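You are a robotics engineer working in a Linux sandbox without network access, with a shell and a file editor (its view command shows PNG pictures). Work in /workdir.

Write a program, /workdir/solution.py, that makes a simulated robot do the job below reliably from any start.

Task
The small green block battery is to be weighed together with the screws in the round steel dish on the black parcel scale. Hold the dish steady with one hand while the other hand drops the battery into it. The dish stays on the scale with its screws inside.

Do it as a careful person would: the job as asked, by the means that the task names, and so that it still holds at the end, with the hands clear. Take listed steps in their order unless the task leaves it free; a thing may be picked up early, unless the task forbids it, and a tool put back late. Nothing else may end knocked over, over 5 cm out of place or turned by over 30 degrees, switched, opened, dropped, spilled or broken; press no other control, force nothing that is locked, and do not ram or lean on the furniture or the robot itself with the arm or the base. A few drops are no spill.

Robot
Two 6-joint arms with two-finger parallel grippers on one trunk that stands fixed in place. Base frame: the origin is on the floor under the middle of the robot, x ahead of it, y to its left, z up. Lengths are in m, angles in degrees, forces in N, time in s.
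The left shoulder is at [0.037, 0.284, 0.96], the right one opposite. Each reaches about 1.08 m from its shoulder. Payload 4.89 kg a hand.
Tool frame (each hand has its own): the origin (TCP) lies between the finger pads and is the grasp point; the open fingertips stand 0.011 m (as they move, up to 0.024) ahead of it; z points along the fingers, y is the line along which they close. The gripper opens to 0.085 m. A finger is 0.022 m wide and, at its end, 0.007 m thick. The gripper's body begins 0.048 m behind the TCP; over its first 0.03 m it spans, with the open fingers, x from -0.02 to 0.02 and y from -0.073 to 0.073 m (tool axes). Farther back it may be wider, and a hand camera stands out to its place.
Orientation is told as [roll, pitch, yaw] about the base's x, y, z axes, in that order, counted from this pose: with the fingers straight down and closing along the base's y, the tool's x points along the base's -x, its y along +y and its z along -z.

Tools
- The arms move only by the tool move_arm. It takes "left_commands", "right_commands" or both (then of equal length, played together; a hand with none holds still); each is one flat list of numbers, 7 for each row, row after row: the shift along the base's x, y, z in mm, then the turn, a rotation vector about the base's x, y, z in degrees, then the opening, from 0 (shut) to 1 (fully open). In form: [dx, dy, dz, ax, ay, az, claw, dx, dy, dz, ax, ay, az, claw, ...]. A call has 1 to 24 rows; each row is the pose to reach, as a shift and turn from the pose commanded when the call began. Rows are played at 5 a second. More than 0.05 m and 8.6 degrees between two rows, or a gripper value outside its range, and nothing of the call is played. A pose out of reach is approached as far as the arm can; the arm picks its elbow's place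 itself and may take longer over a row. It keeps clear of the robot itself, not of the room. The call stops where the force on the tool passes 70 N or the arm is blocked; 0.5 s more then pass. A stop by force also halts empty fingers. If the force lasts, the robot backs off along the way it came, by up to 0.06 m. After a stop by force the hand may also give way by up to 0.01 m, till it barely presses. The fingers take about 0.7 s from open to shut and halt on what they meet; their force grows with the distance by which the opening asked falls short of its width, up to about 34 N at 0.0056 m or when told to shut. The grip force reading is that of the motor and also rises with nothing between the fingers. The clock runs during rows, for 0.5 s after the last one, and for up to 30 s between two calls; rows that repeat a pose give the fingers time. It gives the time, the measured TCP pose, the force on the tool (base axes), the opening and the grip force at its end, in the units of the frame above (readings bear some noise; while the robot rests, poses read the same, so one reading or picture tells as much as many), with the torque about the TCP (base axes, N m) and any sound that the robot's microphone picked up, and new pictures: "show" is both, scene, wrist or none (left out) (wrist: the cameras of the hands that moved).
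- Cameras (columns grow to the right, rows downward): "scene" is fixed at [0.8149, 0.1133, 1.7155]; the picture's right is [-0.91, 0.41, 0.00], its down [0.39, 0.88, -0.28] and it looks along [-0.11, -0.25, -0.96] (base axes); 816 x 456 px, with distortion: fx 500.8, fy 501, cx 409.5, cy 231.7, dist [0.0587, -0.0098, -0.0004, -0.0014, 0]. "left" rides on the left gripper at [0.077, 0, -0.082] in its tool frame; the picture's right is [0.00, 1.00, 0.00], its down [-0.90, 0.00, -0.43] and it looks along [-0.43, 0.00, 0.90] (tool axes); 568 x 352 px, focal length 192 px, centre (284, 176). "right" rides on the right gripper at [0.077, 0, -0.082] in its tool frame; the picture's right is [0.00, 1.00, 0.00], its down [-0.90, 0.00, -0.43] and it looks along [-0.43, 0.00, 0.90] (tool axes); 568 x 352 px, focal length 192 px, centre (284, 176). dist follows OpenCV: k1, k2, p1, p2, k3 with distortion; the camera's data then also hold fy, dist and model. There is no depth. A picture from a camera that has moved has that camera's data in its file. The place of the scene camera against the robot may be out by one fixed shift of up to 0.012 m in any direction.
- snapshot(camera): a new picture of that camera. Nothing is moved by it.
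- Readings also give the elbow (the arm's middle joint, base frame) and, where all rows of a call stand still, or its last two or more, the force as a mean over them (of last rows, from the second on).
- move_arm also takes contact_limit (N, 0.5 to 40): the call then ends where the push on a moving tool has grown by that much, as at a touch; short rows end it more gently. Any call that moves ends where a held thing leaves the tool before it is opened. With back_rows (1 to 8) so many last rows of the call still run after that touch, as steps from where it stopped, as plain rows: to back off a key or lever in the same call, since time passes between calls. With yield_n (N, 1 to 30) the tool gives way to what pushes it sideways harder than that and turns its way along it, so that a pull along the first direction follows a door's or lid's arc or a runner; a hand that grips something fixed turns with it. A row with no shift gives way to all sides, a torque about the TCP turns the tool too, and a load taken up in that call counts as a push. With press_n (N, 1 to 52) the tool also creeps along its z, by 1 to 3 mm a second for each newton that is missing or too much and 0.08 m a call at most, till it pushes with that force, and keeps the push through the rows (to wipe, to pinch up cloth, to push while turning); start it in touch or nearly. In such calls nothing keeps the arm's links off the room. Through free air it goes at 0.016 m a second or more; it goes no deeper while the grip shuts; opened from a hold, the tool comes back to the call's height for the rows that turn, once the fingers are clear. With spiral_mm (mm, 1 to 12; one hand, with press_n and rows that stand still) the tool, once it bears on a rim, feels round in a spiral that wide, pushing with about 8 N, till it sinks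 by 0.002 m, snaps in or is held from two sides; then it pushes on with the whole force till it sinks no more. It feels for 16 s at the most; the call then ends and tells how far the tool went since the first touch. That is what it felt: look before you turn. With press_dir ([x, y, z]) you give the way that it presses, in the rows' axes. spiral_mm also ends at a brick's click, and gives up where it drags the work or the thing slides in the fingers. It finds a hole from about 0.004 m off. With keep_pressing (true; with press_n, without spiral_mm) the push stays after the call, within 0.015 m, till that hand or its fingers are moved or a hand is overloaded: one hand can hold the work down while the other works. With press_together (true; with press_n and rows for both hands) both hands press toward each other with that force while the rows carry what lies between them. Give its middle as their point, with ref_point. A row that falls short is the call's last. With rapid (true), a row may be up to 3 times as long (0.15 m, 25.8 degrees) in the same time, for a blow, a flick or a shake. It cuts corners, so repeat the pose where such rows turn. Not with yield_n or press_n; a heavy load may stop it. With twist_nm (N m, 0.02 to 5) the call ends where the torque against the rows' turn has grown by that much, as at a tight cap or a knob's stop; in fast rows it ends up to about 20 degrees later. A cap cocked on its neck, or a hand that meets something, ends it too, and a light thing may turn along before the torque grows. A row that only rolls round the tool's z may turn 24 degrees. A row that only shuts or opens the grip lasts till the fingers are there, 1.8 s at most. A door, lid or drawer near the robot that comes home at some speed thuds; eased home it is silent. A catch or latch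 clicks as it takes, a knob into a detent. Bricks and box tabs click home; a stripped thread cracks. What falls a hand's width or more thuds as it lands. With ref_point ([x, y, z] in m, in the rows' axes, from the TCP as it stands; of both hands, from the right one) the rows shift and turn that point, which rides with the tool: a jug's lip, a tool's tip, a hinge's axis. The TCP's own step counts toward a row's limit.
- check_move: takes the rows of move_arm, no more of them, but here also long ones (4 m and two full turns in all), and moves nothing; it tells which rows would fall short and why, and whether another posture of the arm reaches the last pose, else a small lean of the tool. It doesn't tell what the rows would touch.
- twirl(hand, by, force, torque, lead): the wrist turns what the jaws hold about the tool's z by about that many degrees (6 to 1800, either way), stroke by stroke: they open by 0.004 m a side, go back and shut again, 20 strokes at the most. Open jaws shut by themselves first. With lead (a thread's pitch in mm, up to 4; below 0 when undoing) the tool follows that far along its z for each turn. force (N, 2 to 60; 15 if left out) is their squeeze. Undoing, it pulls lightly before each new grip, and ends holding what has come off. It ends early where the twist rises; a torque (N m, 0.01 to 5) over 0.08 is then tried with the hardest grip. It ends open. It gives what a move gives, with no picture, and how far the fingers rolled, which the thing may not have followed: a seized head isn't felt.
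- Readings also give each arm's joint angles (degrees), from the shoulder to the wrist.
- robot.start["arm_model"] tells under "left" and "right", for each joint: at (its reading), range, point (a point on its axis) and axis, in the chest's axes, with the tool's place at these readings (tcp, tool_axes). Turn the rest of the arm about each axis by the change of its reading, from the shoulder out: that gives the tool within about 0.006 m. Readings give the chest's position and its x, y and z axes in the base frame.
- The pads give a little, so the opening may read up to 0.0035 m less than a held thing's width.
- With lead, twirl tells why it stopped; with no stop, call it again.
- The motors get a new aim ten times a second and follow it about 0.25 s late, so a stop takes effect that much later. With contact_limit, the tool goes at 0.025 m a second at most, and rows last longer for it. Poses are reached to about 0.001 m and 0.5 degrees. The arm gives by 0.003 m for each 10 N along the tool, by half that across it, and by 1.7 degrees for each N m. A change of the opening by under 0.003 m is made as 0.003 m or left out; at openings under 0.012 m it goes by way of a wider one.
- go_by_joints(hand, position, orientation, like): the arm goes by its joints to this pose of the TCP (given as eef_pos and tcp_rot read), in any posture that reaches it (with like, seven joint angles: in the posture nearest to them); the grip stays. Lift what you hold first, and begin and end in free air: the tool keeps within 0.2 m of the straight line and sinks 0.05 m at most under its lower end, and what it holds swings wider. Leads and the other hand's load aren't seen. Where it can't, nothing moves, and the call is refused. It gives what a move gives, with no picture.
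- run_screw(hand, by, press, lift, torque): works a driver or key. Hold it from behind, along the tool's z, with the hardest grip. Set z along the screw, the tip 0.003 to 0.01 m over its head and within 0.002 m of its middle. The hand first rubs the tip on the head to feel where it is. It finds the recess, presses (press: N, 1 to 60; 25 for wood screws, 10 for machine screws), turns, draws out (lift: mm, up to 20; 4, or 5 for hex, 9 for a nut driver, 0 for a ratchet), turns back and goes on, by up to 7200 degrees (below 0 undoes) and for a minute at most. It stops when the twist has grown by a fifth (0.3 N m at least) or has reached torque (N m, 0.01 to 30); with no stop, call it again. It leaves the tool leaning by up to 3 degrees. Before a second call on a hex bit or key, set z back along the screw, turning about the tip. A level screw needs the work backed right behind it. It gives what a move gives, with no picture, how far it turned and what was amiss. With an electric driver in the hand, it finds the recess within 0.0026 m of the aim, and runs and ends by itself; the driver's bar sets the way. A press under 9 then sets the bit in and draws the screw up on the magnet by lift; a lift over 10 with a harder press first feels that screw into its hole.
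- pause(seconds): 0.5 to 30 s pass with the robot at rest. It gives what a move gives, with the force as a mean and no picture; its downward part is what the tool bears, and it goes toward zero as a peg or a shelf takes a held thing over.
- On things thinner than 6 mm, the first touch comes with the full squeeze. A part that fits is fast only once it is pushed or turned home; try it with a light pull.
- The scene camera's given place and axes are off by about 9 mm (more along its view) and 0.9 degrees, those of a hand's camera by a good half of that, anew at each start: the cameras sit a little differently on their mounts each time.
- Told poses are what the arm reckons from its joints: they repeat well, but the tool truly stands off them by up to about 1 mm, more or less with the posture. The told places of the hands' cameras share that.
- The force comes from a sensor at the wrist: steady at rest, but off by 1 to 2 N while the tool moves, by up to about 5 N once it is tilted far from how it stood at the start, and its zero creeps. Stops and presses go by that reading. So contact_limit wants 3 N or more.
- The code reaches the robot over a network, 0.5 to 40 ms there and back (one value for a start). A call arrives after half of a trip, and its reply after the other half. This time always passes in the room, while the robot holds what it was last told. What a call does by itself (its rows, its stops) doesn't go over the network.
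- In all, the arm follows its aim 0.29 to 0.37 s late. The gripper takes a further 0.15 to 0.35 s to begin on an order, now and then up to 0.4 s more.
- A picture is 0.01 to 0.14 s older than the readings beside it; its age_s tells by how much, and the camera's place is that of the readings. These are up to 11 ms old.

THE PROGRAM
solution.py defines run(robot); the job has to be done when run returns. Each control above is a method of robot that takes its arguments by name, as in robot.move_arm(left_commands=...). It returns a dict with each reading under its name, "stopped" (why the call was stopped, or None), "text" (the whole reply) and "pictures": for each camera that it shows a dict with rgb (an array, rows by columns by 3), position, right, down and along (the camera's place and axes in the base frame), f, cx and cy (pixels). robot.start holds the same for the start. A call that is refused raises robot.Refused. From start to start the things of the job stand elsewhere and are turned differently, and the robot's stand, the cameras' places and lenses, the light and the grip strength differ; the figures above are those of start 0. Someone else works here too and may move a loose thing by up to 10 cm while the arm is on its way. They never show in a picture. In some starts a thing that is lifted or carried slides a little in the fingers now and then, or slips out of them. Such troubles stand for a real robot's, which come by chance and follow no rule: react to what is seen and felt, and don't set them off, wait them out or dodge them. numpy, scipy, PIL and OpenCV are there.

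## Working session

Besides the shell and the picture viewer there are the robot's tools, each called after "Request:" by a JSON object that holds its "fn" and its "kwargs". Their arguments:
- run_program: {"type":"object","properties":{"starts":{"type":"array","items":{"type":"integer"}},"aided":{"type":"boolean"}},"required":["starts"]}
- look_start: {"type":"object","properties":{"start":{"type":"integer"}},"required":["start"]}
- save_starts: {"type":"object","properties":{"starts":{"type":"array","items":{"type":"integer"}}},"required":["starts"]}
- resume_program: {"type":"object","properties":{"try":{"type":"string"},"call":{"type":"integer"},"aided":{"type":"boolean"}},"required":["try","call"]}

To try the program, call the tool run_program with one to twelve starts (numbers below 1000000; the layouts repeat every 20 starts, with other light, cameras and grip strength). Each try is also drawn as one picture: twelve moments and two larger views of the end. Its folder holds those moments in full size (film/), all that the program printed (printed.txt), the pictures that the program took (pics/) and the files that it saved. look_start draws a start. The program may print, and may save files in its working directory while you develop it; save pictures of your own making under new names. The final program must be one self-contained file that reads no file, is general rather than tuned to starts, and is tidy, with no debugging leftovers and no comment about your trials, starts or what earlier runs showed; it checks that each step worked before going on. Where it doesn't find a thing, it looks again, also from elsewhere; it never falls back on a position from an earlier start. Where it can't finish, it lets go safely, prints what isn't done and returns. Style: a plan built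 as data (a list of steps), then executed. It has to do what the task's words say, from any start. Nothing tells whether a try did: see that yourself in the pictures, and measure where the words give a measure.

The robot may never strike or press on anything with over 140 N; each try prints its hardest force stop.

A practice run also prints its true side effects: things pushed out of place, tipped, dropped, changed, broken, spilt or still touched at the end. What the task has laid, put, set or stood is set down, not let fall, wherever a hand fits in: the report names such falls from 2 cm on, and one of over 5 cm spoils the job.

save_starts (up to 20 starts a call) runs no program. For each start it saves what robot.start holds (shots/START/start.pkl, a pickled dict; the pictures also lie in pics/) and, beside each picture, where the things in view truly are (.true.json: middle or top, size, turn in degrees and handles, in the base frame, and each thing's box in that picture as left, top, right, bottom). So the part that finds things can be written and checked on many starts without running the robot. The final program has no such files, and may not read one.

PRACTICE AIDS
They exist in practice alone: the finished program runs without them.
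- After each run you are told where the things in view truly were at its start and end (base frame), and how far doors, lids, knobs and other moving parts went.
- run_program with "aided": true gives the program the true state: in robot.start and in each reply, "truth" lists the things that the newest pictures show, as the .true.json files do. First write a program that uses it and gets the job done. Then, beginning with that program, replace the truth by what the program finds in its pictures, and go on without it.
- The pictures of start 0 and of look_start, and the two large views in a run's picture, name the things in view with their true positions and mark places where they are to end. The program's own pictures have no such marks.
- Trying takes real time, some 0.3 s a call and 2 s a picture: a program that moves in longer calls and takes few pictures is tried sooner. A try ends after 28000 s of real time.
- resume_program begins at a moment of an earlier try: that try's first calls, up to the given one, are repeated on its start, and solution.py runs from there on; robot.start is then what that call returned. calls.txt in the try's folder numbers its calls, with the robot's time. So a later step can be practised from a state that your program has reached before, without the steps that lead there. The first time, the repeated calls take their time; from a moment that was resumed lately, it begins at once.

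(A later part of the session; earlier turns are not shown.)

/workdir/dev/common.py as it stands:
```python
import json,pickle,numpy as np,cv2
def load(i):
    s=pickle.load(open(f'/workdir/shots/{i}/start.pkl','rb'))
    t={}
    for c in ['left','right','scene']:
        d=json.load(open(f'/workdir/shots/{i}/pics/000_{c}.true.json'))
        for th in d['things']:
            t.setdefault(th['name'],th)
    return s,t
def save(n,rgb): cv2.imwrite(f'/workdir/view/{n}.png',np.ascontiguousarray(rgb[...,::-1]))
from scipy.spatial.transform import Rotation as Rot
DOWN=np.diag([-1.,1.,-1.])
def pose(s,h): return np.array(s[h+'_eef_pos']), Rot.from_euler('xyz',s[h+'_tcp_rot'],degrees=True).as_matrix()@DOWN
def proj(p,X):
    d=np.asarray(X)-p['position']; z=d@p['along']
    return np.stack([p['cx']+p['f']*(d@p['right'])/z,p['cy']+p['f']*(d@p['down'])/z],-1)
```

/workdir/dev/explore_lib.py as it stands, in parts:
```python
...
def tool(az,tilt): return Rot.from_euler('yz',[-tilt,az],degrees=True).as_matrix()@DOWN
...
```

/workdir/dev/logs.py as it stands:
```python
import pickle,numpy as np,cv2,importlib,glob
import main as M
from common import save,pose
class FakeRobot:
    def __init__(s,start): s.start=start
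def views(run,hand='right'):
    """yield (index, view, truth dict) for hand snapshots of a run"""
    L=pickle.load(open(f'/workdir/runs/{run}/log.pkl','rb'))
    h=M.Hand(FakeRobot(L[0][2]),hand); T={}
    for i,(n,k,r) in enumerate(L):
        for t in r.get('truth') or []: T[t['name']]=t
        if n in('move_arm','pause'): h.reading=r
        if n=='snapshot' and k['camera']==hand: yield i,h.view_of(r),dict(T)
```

Request:
{"fn": "run_program", "kwargs": {"starts": [2,5,8,9,10,12], "aided": true}}

```text
start 2: the program ran to its end; ended at 52 s after 39 calls; force stops 0; side effects: none; picture: runs/008_start2/film.png
truly, at the start (base frame, m): steel parts dish middle [0.898, 0.05, 0.789], turned -90.0 degrees; block battery middle [0.984, -0.299, 0.774], turned -178.0 degrees
truly, at the end (base frame, m): steel parts dish middle [0.896, 0.051, 0.789], turned -92.0 degrees; block battery middle [0.864, 0.067, 0.806], turned -149.0 degrees; parcel scale tare button middle [0.794, -0.005, 0.769], slid to -0.0 (shut 0.0, open 0.002); case screw middle [0.915, 0.032, 0.786], turned 123.0 degrees; case screw middle [0.906, 0.07, 0.786], turned -72.0 degrees; parcel scale middle [0.88, 0.05, 0.759], turned -90.0 degrees; hard drive middle [1.092, 0.115, 0.76], turned -89.0 degrees; patch lead middle [1.103, 0.309, 0.753]; hard drive middle [1.093, -0.016, 0.76], turned -91.0 degrees; hard drive middle [1.092, -0.145, 0.76], turned -89.0 degrees; right patch plug middle [1.168, 0.21, 0.757], turned -90.0 degrees; cross screwdriver middle [1.035, -0.305, 0.765], turned -86.0 degrees
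truly, parts that move: parcel scale tare button slides from 0 (shut) to 2 (open) mm: -0 at the start, -0 to -0 on the way, -0 at the end; dock clone button slides from 0 (shut) to 2 (open) mm: -0 at the start, -0 to -0 on the way, -0 at the end; label print button slides from 0 (shut) to 2 (open) mm: -0 at the start, -0 to -0 on the way, -0 at the end; cable test button slides from 0 (shut) to 2 (open) mm: -0 at the start, -0 to -0 on the way, -0 at the end; dock erase button slides from 0 (shut) to 2 (open) mm: -0 at the start, -0 to -0 on the way, -0 at the end; dock test button slides from 0 (shut) to 2 (open) mm: -0 at the start, -0 to -0 on the way, -0 at the end; cable tester power switch slides from 0 (shut) to 12 (open) mm: 0 at the start, 0 to 0 on the way, 0 at the end
       find_screws [[-22.0, -11.0], [9.0, 19.0], [19.0, -18.0]] 0.0s
       fit_battery ([0.9844, -0.3001, 0.7713], 3.6, (0.0255, 0.017, 0.0445), 0.93, 'err', ([0.4, -1.1, -1.2], -178.0, 0)) 0.2s
       grasp az 4 width 0.0170 open 0.043 tilt 20 spare 0.074 release cost 0.56 spare 0.070 [-0.012 -0.033  0.014] 0.1s
       fit_battery ([0.9849, -0.3002, 0.7701], 3.0, (0.0255, 0.017, 0.0445), 0.93, 'err', ([0.9, -1.2, -2.4], -178.0, 0)) 0.4s
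       grasp az 3 width 0.0170 open 0.043 tilt 20 spare 0.073 release cost 0.56 spare 0.070 [-0.012 -0.033  0.014] 0.1s
       fit_battery ([0.9868, -0.3005, 0.7683], 0.1, (0.0255, 0.017, 0.0445), 0.84, 'err', ([2.8, -1.5, -4.2], -178.0, 0)) 0.0s
Done: the battery lies in the dish on the scale.

start 5: the program ran to its end; ended at 47 s after 38 calls; force stops 0; side effects: none; picture: runs/008_start5/film.png
truly, at the start (base frame, m): steel parts dish middle [0.948, 0.1, 0.789], turned -90.0 degrees; block battery middle [1.029, -0.015, 0.774], turned 0.0 degrees; parcel scale tare button middle [0.844, 0.045, 0.769], slid to -0.0 (shut 0.0, open 0.002); parcel scale middle [0.93, 0.1, 0.759], turned -90.0 degrees
truly, at the end (base frame, m): steel parts dish middle [0.95, 0.1, 0.789], turned -89.0 degrees; block battery middle [0.922, 0.114, 0.806], turned 46.0 degrees; parcel scale tare button middle [0.844, 0.045, 0.769], slid to -0.0 (shut 0.0, open 0.002); case screw middle [0.959, 0.12, 0.786], turned -69.0 degrees; parcel scale middle [0.93, 0.1, 0.759], turned -90.0 degrees; case screw middle [0.97, 0.083, 0.786], turned 126.0 degrees; hard drive middle [1.142, 0.165, 0.76], turned -89.0 degrees; patch lead middle [1.153, 0.359, 0.753]; hard drive middle [1.143, 0.034, 0.76], turned -91.0 degrees; hard drive middle [1.142, -0.095, 0.76], turned -89.0 degrees; cross screwdriver middle [1.085, -0.255, 0.765], turned -86.0 degrees; right patch plug middle [1.218, 0.26, 0.757], turned -90.0 degrees
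truly, parts that move: parcel scale tare button slides from 0 (shut) to 2 (open) mm: -0 at the start, -0 to -0 on the way, -0 at the end; label print button slides from 0 (shut) to 2 (open) mm: -0 at the start, -0 to -0 on the way, -0 at the end; dock clone button slides from 0 (shut) to 2 (open) mm: -0 at the start, -0 to -0 on the way, -0 at the end; cable test button slides from 0 (shut) to 2 (open) mm: -0 at the start, -0 to -0 on the way, -0 at the end; dock test button slides from 0 (shut) to 2 (open) mm: -0 at the start, -0 to -0 on the way, -0 at the end
       find_screws [[-19.0, -12.0], [9.0, 20.0], [17.0, -15.0]] 0.0s
       fit_battery ([1.0289, -0.0148, 0.7708], 9.8, (0.0255, 0.017, 0.0445), 0.86, 'err', ([-0.1, 0.2, -1.7], 0.0, 0)) 0.2s
       grasp az 28 width 0.0170 open 0.050 tilt 45 spare 0.028 release cost 1.28 spare 0.063 [-0.034  0.004  0.019] 0.5s
       fit_battery ([1.0304, -0.0149, 0.7707], 4.2, (0.0255, 0.017, 0.0445), 0.89, 'err', ([1.4, 0.1, -1.8], 0.0, 0)) 0.6s
       grasp az 22 width 0.0170 open 0.036 tilt 45 spare 0.026 release cost 1.28 spare 0.063 [-0.034  0.004  0.019] 0.3s
       fit_battery ([1.0314, -0.0142, 0.7715], 5.0, (0.0255, 0.017, 0.0445), 0.88, 'err', ([2.4, 0.8, -1.0], 0.0, 0)) 0.0s
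Done: the battery lies in the dish on the scale.

start 8: the program ran to its end; ended at 66 s after 51 calls; force stops 0; side effects: none; picture: runs/008_start8/film.png
truly, at the start (base frame, m): steel parts dish middle [0.998, 0.1, 0.789], turned -90.0 degrees; block battery middle [0.896, -0.193, 0.774], turned -75.0 degrees
truly, at the end (base frame, m): steel parts dish middle [1.0, 0.1, 0.789], turned -88.0 degrees; block battery middle [0.983, 0.07, 0.795], turned 64.0 degrees; parcel scale tare button middle [0.894, 0.045, 0.769], slid to -0.0 (shut 0.0, open 0.002); case screw middle [0.985, 0.087, 0.786], turned 12.0 degrees; case screw middle [1.01, 0.121, 0.786], turned -68.0 degrees; parcel scale middle [0.98, 0.1, 0.759], turned -90.0 degrees; case screw middle [1.021, 0.083, 0.786], turned 127.0 degrees; hard drive middle [1.192, 0.165, 0.76], turned -89.0 degrees; patch lead middle [1.203, 0.359, 0.753]; cross screwdriver middle [1.135, -0.255, 0.765], turned -86.0 degrees; hard drive middle [1.192, -0.095, 0.76], turned -89.0 degrees; hard drive middle [1.193, 0.034, 0.76], turned -91.0 degrees
truly, parts that move: parcel scale tare button slides from 0 (shut) to 2 (open) mm: -0 at the start, -0 to -0 on the way, -0 at the end; label print button slides from 0 (shut) to 2 (open) mm: -0 at the start, -0 to -0 on the way, -0 at the end; cable tester power switch slides from 0 (shut) to 12 (open) mm: 0 at the start, 0 to 0 on the way, 0 at the end; cable test button slides from 0 (shut) to 2 (open) mm: -0 at the start, -0 to -0 on the way, -0 at the end; dock clone button slides from 0 (shut) to 2 (open) mm: -0 at the start, -0 to -0 on the way, -0 at the end; dock test button slides from 0 (shut) to 2 (open) mm: -0 at the start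, -0 to -0 on the way, -0 at the end
       find_screws [[-23.0, -11.0], [4.0, 19.0], [20.0, -18.0]] 0.0s
       fit_battery ([0.8989, -0.1926, 0.7706], 105.5, (0.0255, 0.017, 0.0445), 0.85, 'err', ([2.9, 0.4, -1.9], -75.0, 0)) 0.4s
       grasp az 16 width 0.0255 open 0.051 tilt 40 spare 0.196 release cost 1.77 spare 0.032 [-0.042 -0.024  0.013] 0.7s
       fit_battery ([0.8981, -0.1927, 0.773], 104.8, (0.0255, 0.017, 0.0445), 0.95, 'err', ([2.1, 0.3, 0.5], -75.0, 0)) 0.7s
       grasp az 15 width 0.0255 open 0.051 tilt 40 spare 0.196 release cost 1.77 spare 0.032 [-0.042 -0.024  0.013] 0.6s
       fit_battery ([0.8981, -0.1922, 0.7731], 105.8, (0.0255, 0.017, 0.0445), 0.95, 'err', ([2.1, 0.8, 0.6], -75.0, 0)) 0.0s
   #25 35.1 right [0.9593, 0.018, 0.8663] [0.1, -39.6, 26.1] F [0.5, 0.8, 1.1] o 0.0 elb 43.7 stopped in row 15 (right hand): the held thing left the tool; the comm 
Could not carry the battery over the dish: the battery slipped out of the fingers.
       fit_battery ([0.9686, -0.0259, 0.762], 31.6, (0.0445, 0.017, 0.0255), 0.96, 'err', ([5.6, 3.1, 0.5], 112.0, 90)) 0.3s
       grasp az 41 width 0.0170 open 0.050 tilt 55 spare 0.086 release cost 1.59 spare 0.034 [-0.017 -0.031  0.017] 0.7s
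       fit_battery ([0.9654, -0.0267, 0.7659], 31.3, (0.0445, 0.017, 0.0255), 0.86, 'err', ([2.4, 2.3, 4.4], 112.0, 90)) 0.8s
       grasp az 40 width 0.0170 open 0.050 tilt 55 spare 0.090 release cost 1.59 spare 0.034 [-0.017 -0.031  0.017] 0.6s
       fit_battery ([0.9665, -0.0234, 0.7642], 33.0, (0.0445, 0.017, 0.0255), 0.92, 'err', ([3.5, 5.6, 2.7], 112.0, 90)) 0.0s
Done: the battery lies in the dish on the scale.

start 9: the program ran to its end; ended at 53 s after 40 calls; force stops 0; side effects: none; picture: runs/008_start9/film.png
truly, at the start (base frame, m): steel parts dish middle [0.948, 0.15, 0.789], turned -90.0 degrees; block battery middle [0.819, 0.003, 0.774], turned 81.0 degrees
truly, at the end (base frame, m): steel parts dish middle [0.948, 0.151, 0.789], turned -90.0 degrees; block battery middle [0.911, 0.129, 0.806], turned 126.0 degrees; parcel scale tare button middle [0.844, 0.095, 0.769], slid to -0.0 (shut 0.0, open 0.002); case screw middle [0.958, 0.171, 0.786], turned -70.0 degrees; case screw middle [0.93, 0.139, 0.786], turned 10.0 degrees; parcel scale middle [0.93, 0.15, 0.759], turned -90.0 degrees; case screw middle [0.968, 0.133, 0.786], turned 125.0 degrees; hard drive middle [1.142, 0.215, 0.76], turned -89.0 degrees; patch lead middle [1.153, 0.409, 0.753]; cross screwdriver middle [1.085, -0.205, 0.765], turned -86.0 degrees; hard drive middle [1.142, -0.045, 0.76], turned -89.0 degrees; hard drive middle [1.143, 0.084, 0.76], turned -91.0 degrees; right patch plug middle [1.218, 0.31, 0.757], turned -90.0 degrees
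truly, parts that move: parcel scale tare button slides from 0 (shut) to 2 (open) mm: -0 at the start, -0 to -0 on the way, -0 at the end; cable test button slides from 0 (shut) to 2 (open) mm: -0 at the start, -0 to -0 on the way, -0 at the end; label print button slides from 0 (shut) to 2 (open) mm: -0 at the start, -0 to -0 on the way, -0 at the end; dock clone button slides from 0 (shut) to 2 (open) mm: -0 at the start, -0 to -0 on the way, -0 at the end; dock test button slides from 0 (shut) to 2 (open) mm: -0 at the start, -0 to -0 on the way, -0 at the end
       find_screws [[-19.0, -11.0], [9.0, 20.0], [16.0, -18.0]] 0.0s
       fit_battery ([0.8209, 0.0046, 0.7692], 78.7, (0.0255, 0.017, 0.0445), 0.89, 'err', ([1.9, 1.6, -3.3], 81.0, 0)) 0.4s
       grasp az -11 width 0.0255 open 0.051 tilt 35 spare 0.147 release cost 1.02 spare 0.038 [-0.039 -0.024  0.013] 0.6s
       fit_battery ([0.8201, 0.0033, 0.7712], 83.9, (0.0255, 0.017, 0.0445), 0.94, 'err', ([1.1, 0.3, -1.3], 81.0, 0)) 0.6s
       grasp az -6 width 0.0255 open 0.051 tilt 35 spare 0.156 release cost 1.02 spare 0.038 [-0.039 -0.024  0.013] 0.5s
       fit_battery ([0.8211, 0.0024, 0.7712], 79.0, (0.0255, 0.017, 0.0445), 0.95, 'err', ([2.1, -0.6, -1.3], 81.0, 0)) 0.0s
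Done: the battery lies in the dish on the scale.

start 10: the program ran to its end; ended at 49 s after 38 calls; force stops 0; side effects: none; picture: runs/008_start10/film.png
truly, at the start (base frame, m): steel parts dish middle [0.948, 0.05, 0.789], turned -90.0 degrees; block battery middle [0.872, -0.322, 0.774], turned 81.0 degrees
truly, at the end (base frame, m): steel parts dish middle [0.947, 0.05, 0.789], turned -91.0 degrees; block battery middle [0.921, 0.015, 0.806], turned 149.0 degrees; parcel scale tare button middle [0.844, -0.005, 0.769], slid to -0.0 (shut 0.0, open 0.002); case screw middle [0.929, 0.038, 0.786], turned 9.0 degrees; case screw middle [0.957, 0.07, 0.786], turned -71.0 degrees; case screw middle [0.967, 0.031, 0.786], turned 124.0 degrees; parcel scale middle [0.93, 0.05, 0.759], turned -90.0 degrees; hard drive middle [1.142, 0.115, 0.76], turned -89.0 degrees; hard drive middle [1.142, -0.145, 0.76], turned -89.0 degrees; patch lead middle [1.153, 0.309, 0.753]; cross screwdriver middle [1.085, -0.305, 0.765], turned -86.0 degrees; hard drive middle [1.143, -0.016, 0.76], turned -91.0 degrees
truly, parts that move: parcel scale tare button slides from 0 (shut) to 2 (open) mm: -0 at the start, -0 to -0 on the way, -0 at the end; label print button slides from 0 (shut) to 2 (open) mm: -0 at the start, -0 to -0 on the way, -0 at the end; dock clone button slides from 0 (shut) to 2 (open) mm: -0 at the start, -0 to -0 on the way, -0 at the end; cable test button slides from 0 (shut) to 2 (open) mm: -0 at the start, -0 to -0 on the way, -0 at the end; dock erase button slides from 0 (shut) to 2 (open) mm: -0 at the start, -0 to -0 on the way, -0 at the end; dock test button slides from 0 (shut) to 2 (open) mm: -0 at the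 start, -0 to -0 on the way, -0 at the end; cable tester power switch slides from 0 (shut) to 12 (open) mm: 0 at the start, 0 to 0 on the way, 0 at the end
       find_screws [[-18.0, -13.0], [8.0, 20.0], [17.0, -16.0]] 0.0s
       fit_battery ([0.873, -0.3217, 0.7707], 80.2, (0.0255, 0.017, 0.0445), 0.94, 'err', ([1.0, 0.3, -1.8], 81.0, 0)) 0.3s
       grasp az -10 width 0.0255 open 0.051 tilt 20 spare 0.185 release cost 1.55 spare 0.027 [-0.025 -0.036  0.014] 0.5s
       fit_battery ([0.8731, -0.3218, 0.7705], 81.3, (0.0255, 0.017, 0.0445), 0.93, 'err', ([1.1, 0.2, -2.0], 81.0, 0)) 0.6s
       grasp az -9 width 0.0255 open 0.051 tilt 20 spare 0.185 release cost 1.55 spare 0.027 [-0.025 -0.036  0.014] 0.4s
       fit_battery ([0.8732, -0.3222, 0.7706], 81.7, (0.0255, 0.017, 0.0445), 0.96, 'err', ([1.2, -0.2, -1.9], 81.0, 0)) 0.0s
Done: the battery lies in the dish on the scale.

start 12: the program ran to its end; ended at 49 s after 38 calls; force stops 0; side effects: none; picture: runs/008_start12/film.png
truly, at the start (base frame, m): steel parts dish middle [0.898, 0.1, 0.789], turned -90.0 degrees; block battery middle [0.993, -0.114, 0.774], turned 105.0 degrees; parcel scale tare button middle [0.794, 0.045, 0.769], slid to -0.0 (shut 0.0, open 0.002); parcel scale middle [0.88, 0.1, 0.759], turned -90.0 degrees
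truly, at the end (base frame, m): steel parts dish middle [0.897, 0.101, 0.789], turned -91.0 degrees; block battery middle [0.893, 0.067, 0.806], turned 149.0 degrees; parcel scale tare button middle [0.794, 0.045, 0.769], slid to -0.0 (shut 0.0, open 0.002); case screw middle [0.879, 0.089, 0.786], turned 9.0 degrees; case screw middle [0.907, 0.121, 0.786], turned -71.0 degrees; case screw middle [0.917, 0.083, 0.786], turned 124.0 degrees; parcel scale middle [0.88, 0.1, 0.759], turned -90.0 degrees; hard drive middle [1.092, -0.095, 0.76], turned -89.0 degrees; cross screwdriver middle [1.035, -0.255, 0.765], turned -86.0 degrees; hard drive middle [1.092, 0.165, 0.76], turned -89.0 degrees; hard drive middle [1.093, 0.034, 0.76], turned -91.0 degrees; patch lead middle [1.103, 0.359, 0.753]; right patch plug middle [1.168, 0.26, 0.757], turned -90.0 degrees; usb stick middle [1.1, -0.27, 0.754], turned -80.0 degrees; dock clone button middle [1.159, -0.185, 0.777], slid to -0.0 (shut 0.0, open 0.002)
truly, parts that move: parcel scale tare button slides from 0 (shut) to 2 (open) mm: -0 at the start, -0 to -0 on the way, -0 at the end; dock clone button slides from 0 (shut) to 2 (open) mm: -0 at the start, -0 to -0 on the way, -0 at the end; label print button slides from 0 (shut) to 2 (open) mm: -0 at the start, -0 to -0 on the way, -0 at the end; cable test button slides from 0 (shut) to 2 (open) mm: -0 at the start, -0 to -0 on the way, -0 at the end; dock test button slides from 0 (shut) to 2 (open) mm: -0 at the start, -0 to -0 on the way, -0 at the end; dock erase button slides from 0 (shut) to 2 (open) mm: -0 at the start, -0 to -0 on the way, -0 at the end
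       find_screws [[-21.0, -12.0], [-7.0, 1.0], [8.0, 20.0], [16.0, -16.0]] 0.0s
       fit_battery ([0.9929, -0.1134, 0.7711], -67.1, (0.0255, 0.017, 0.0445), 0.91, 'err', ([-0.1, 0.6, -1.4], 105.0, 0)) 0.3s
       grasp az 23 width 0.0255 open 0.051 tilt 25 spare 0.041 release cost 1.02 spare 0.042 [-0.003 -0.037  0.014] 0.3s
       fit_battery ([0.9938, -0.1137, 0.77], 102.4, (0.0255, 0.017, 0.0445), 0.91, 'err', ([0.8, 0.3, -2.5], 105.0, 0)) 0.6s
       grasp az 12 width 0.0255 open 0.051 tilt 25 spare 0.040 release cost 1.02 spare 0.042 [-0.003 -0.037  0.014] 0.1s
       fit_battery ([0.9937, -0.114, 0.7702], 101.9, (0.0255, 0.017, 0.0445), 0.93, 'err', ([0.7, -0.0, -2.3], 105.0, 0)) 0.0s
Done: the battery lies in the dish on the scale.
```

```bash
cd /workdir/dev; cat > t11.py <<'EOF'
from logs import *
import sys
tiles=[]
for run in sorted(glob.glob('/workdir/runs/'+sys.argv[1]+'*')):
    L=pickle.load(open(run+'/log.pkl','rb')); name=run.split('/')[-1]
    prev=None; out=[]
    for i,v,T in views(name):
        t=[t for t in L[i][2].get('truth') or [] if t['name']=='block battery']
        if not t: continue
        t=t[0]; rel=(np.array(t['centre'])-v.tool.point)@v.tool.axes
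        if np.linalg.norm(rel)<.045:
            out.append((i,round(v.opening,4),(rel*1000).round().tolist(),t['tilt']))
            if v.opening<.03 and len(tiles)<12: tiles.append(cv2.resize(v.rgb[60:300,164:404],(360,360)))
    print(name,out)
while len(tiles)%4: tiles.append(tiles[0]*0)
save('t11',np.vstack([np.hstack(tiles[i:i+4]) for i in range(0,len(tiles),4)]))
EOF
python t11.py 008
```

```text
008_start10 [(23, 0.0513, [3.0, -0.0, 13.0], 0), (26, 0.0264, [3.0, 0.0, 12.0], 0)]
008_start12 [(23, 0.0511, [3.0, -0.0, 12.0], 0), (26, 0.0269, [3.0, 0.0, 12.0], 0)]
008_start2 [(23, 0.0432, [3.0, 0.0, 13.0], 0), (27, 0.0176, [4.0, 1.0, 15.0], 2)]
008_start5 [(23, 0.036, [5.0, 1.0, 20.0], 0), (26, 0.0176, [5.0, 1.0, 22.0], 1)]
008_start8 [(23, 0.0512, [7.0, 1.0, 13.0], 0), (35, 0.0504, [25.0, -1.0, 22.0], 90), (39, 0.0179, [25.0, -1.0, 20.0], 90)]
008_start9 [(25, 0.0511, [5.0, -0.0, 12.0], 0), (28, 0.0268, [6.0, -0.0, 12.0], 0)]
```

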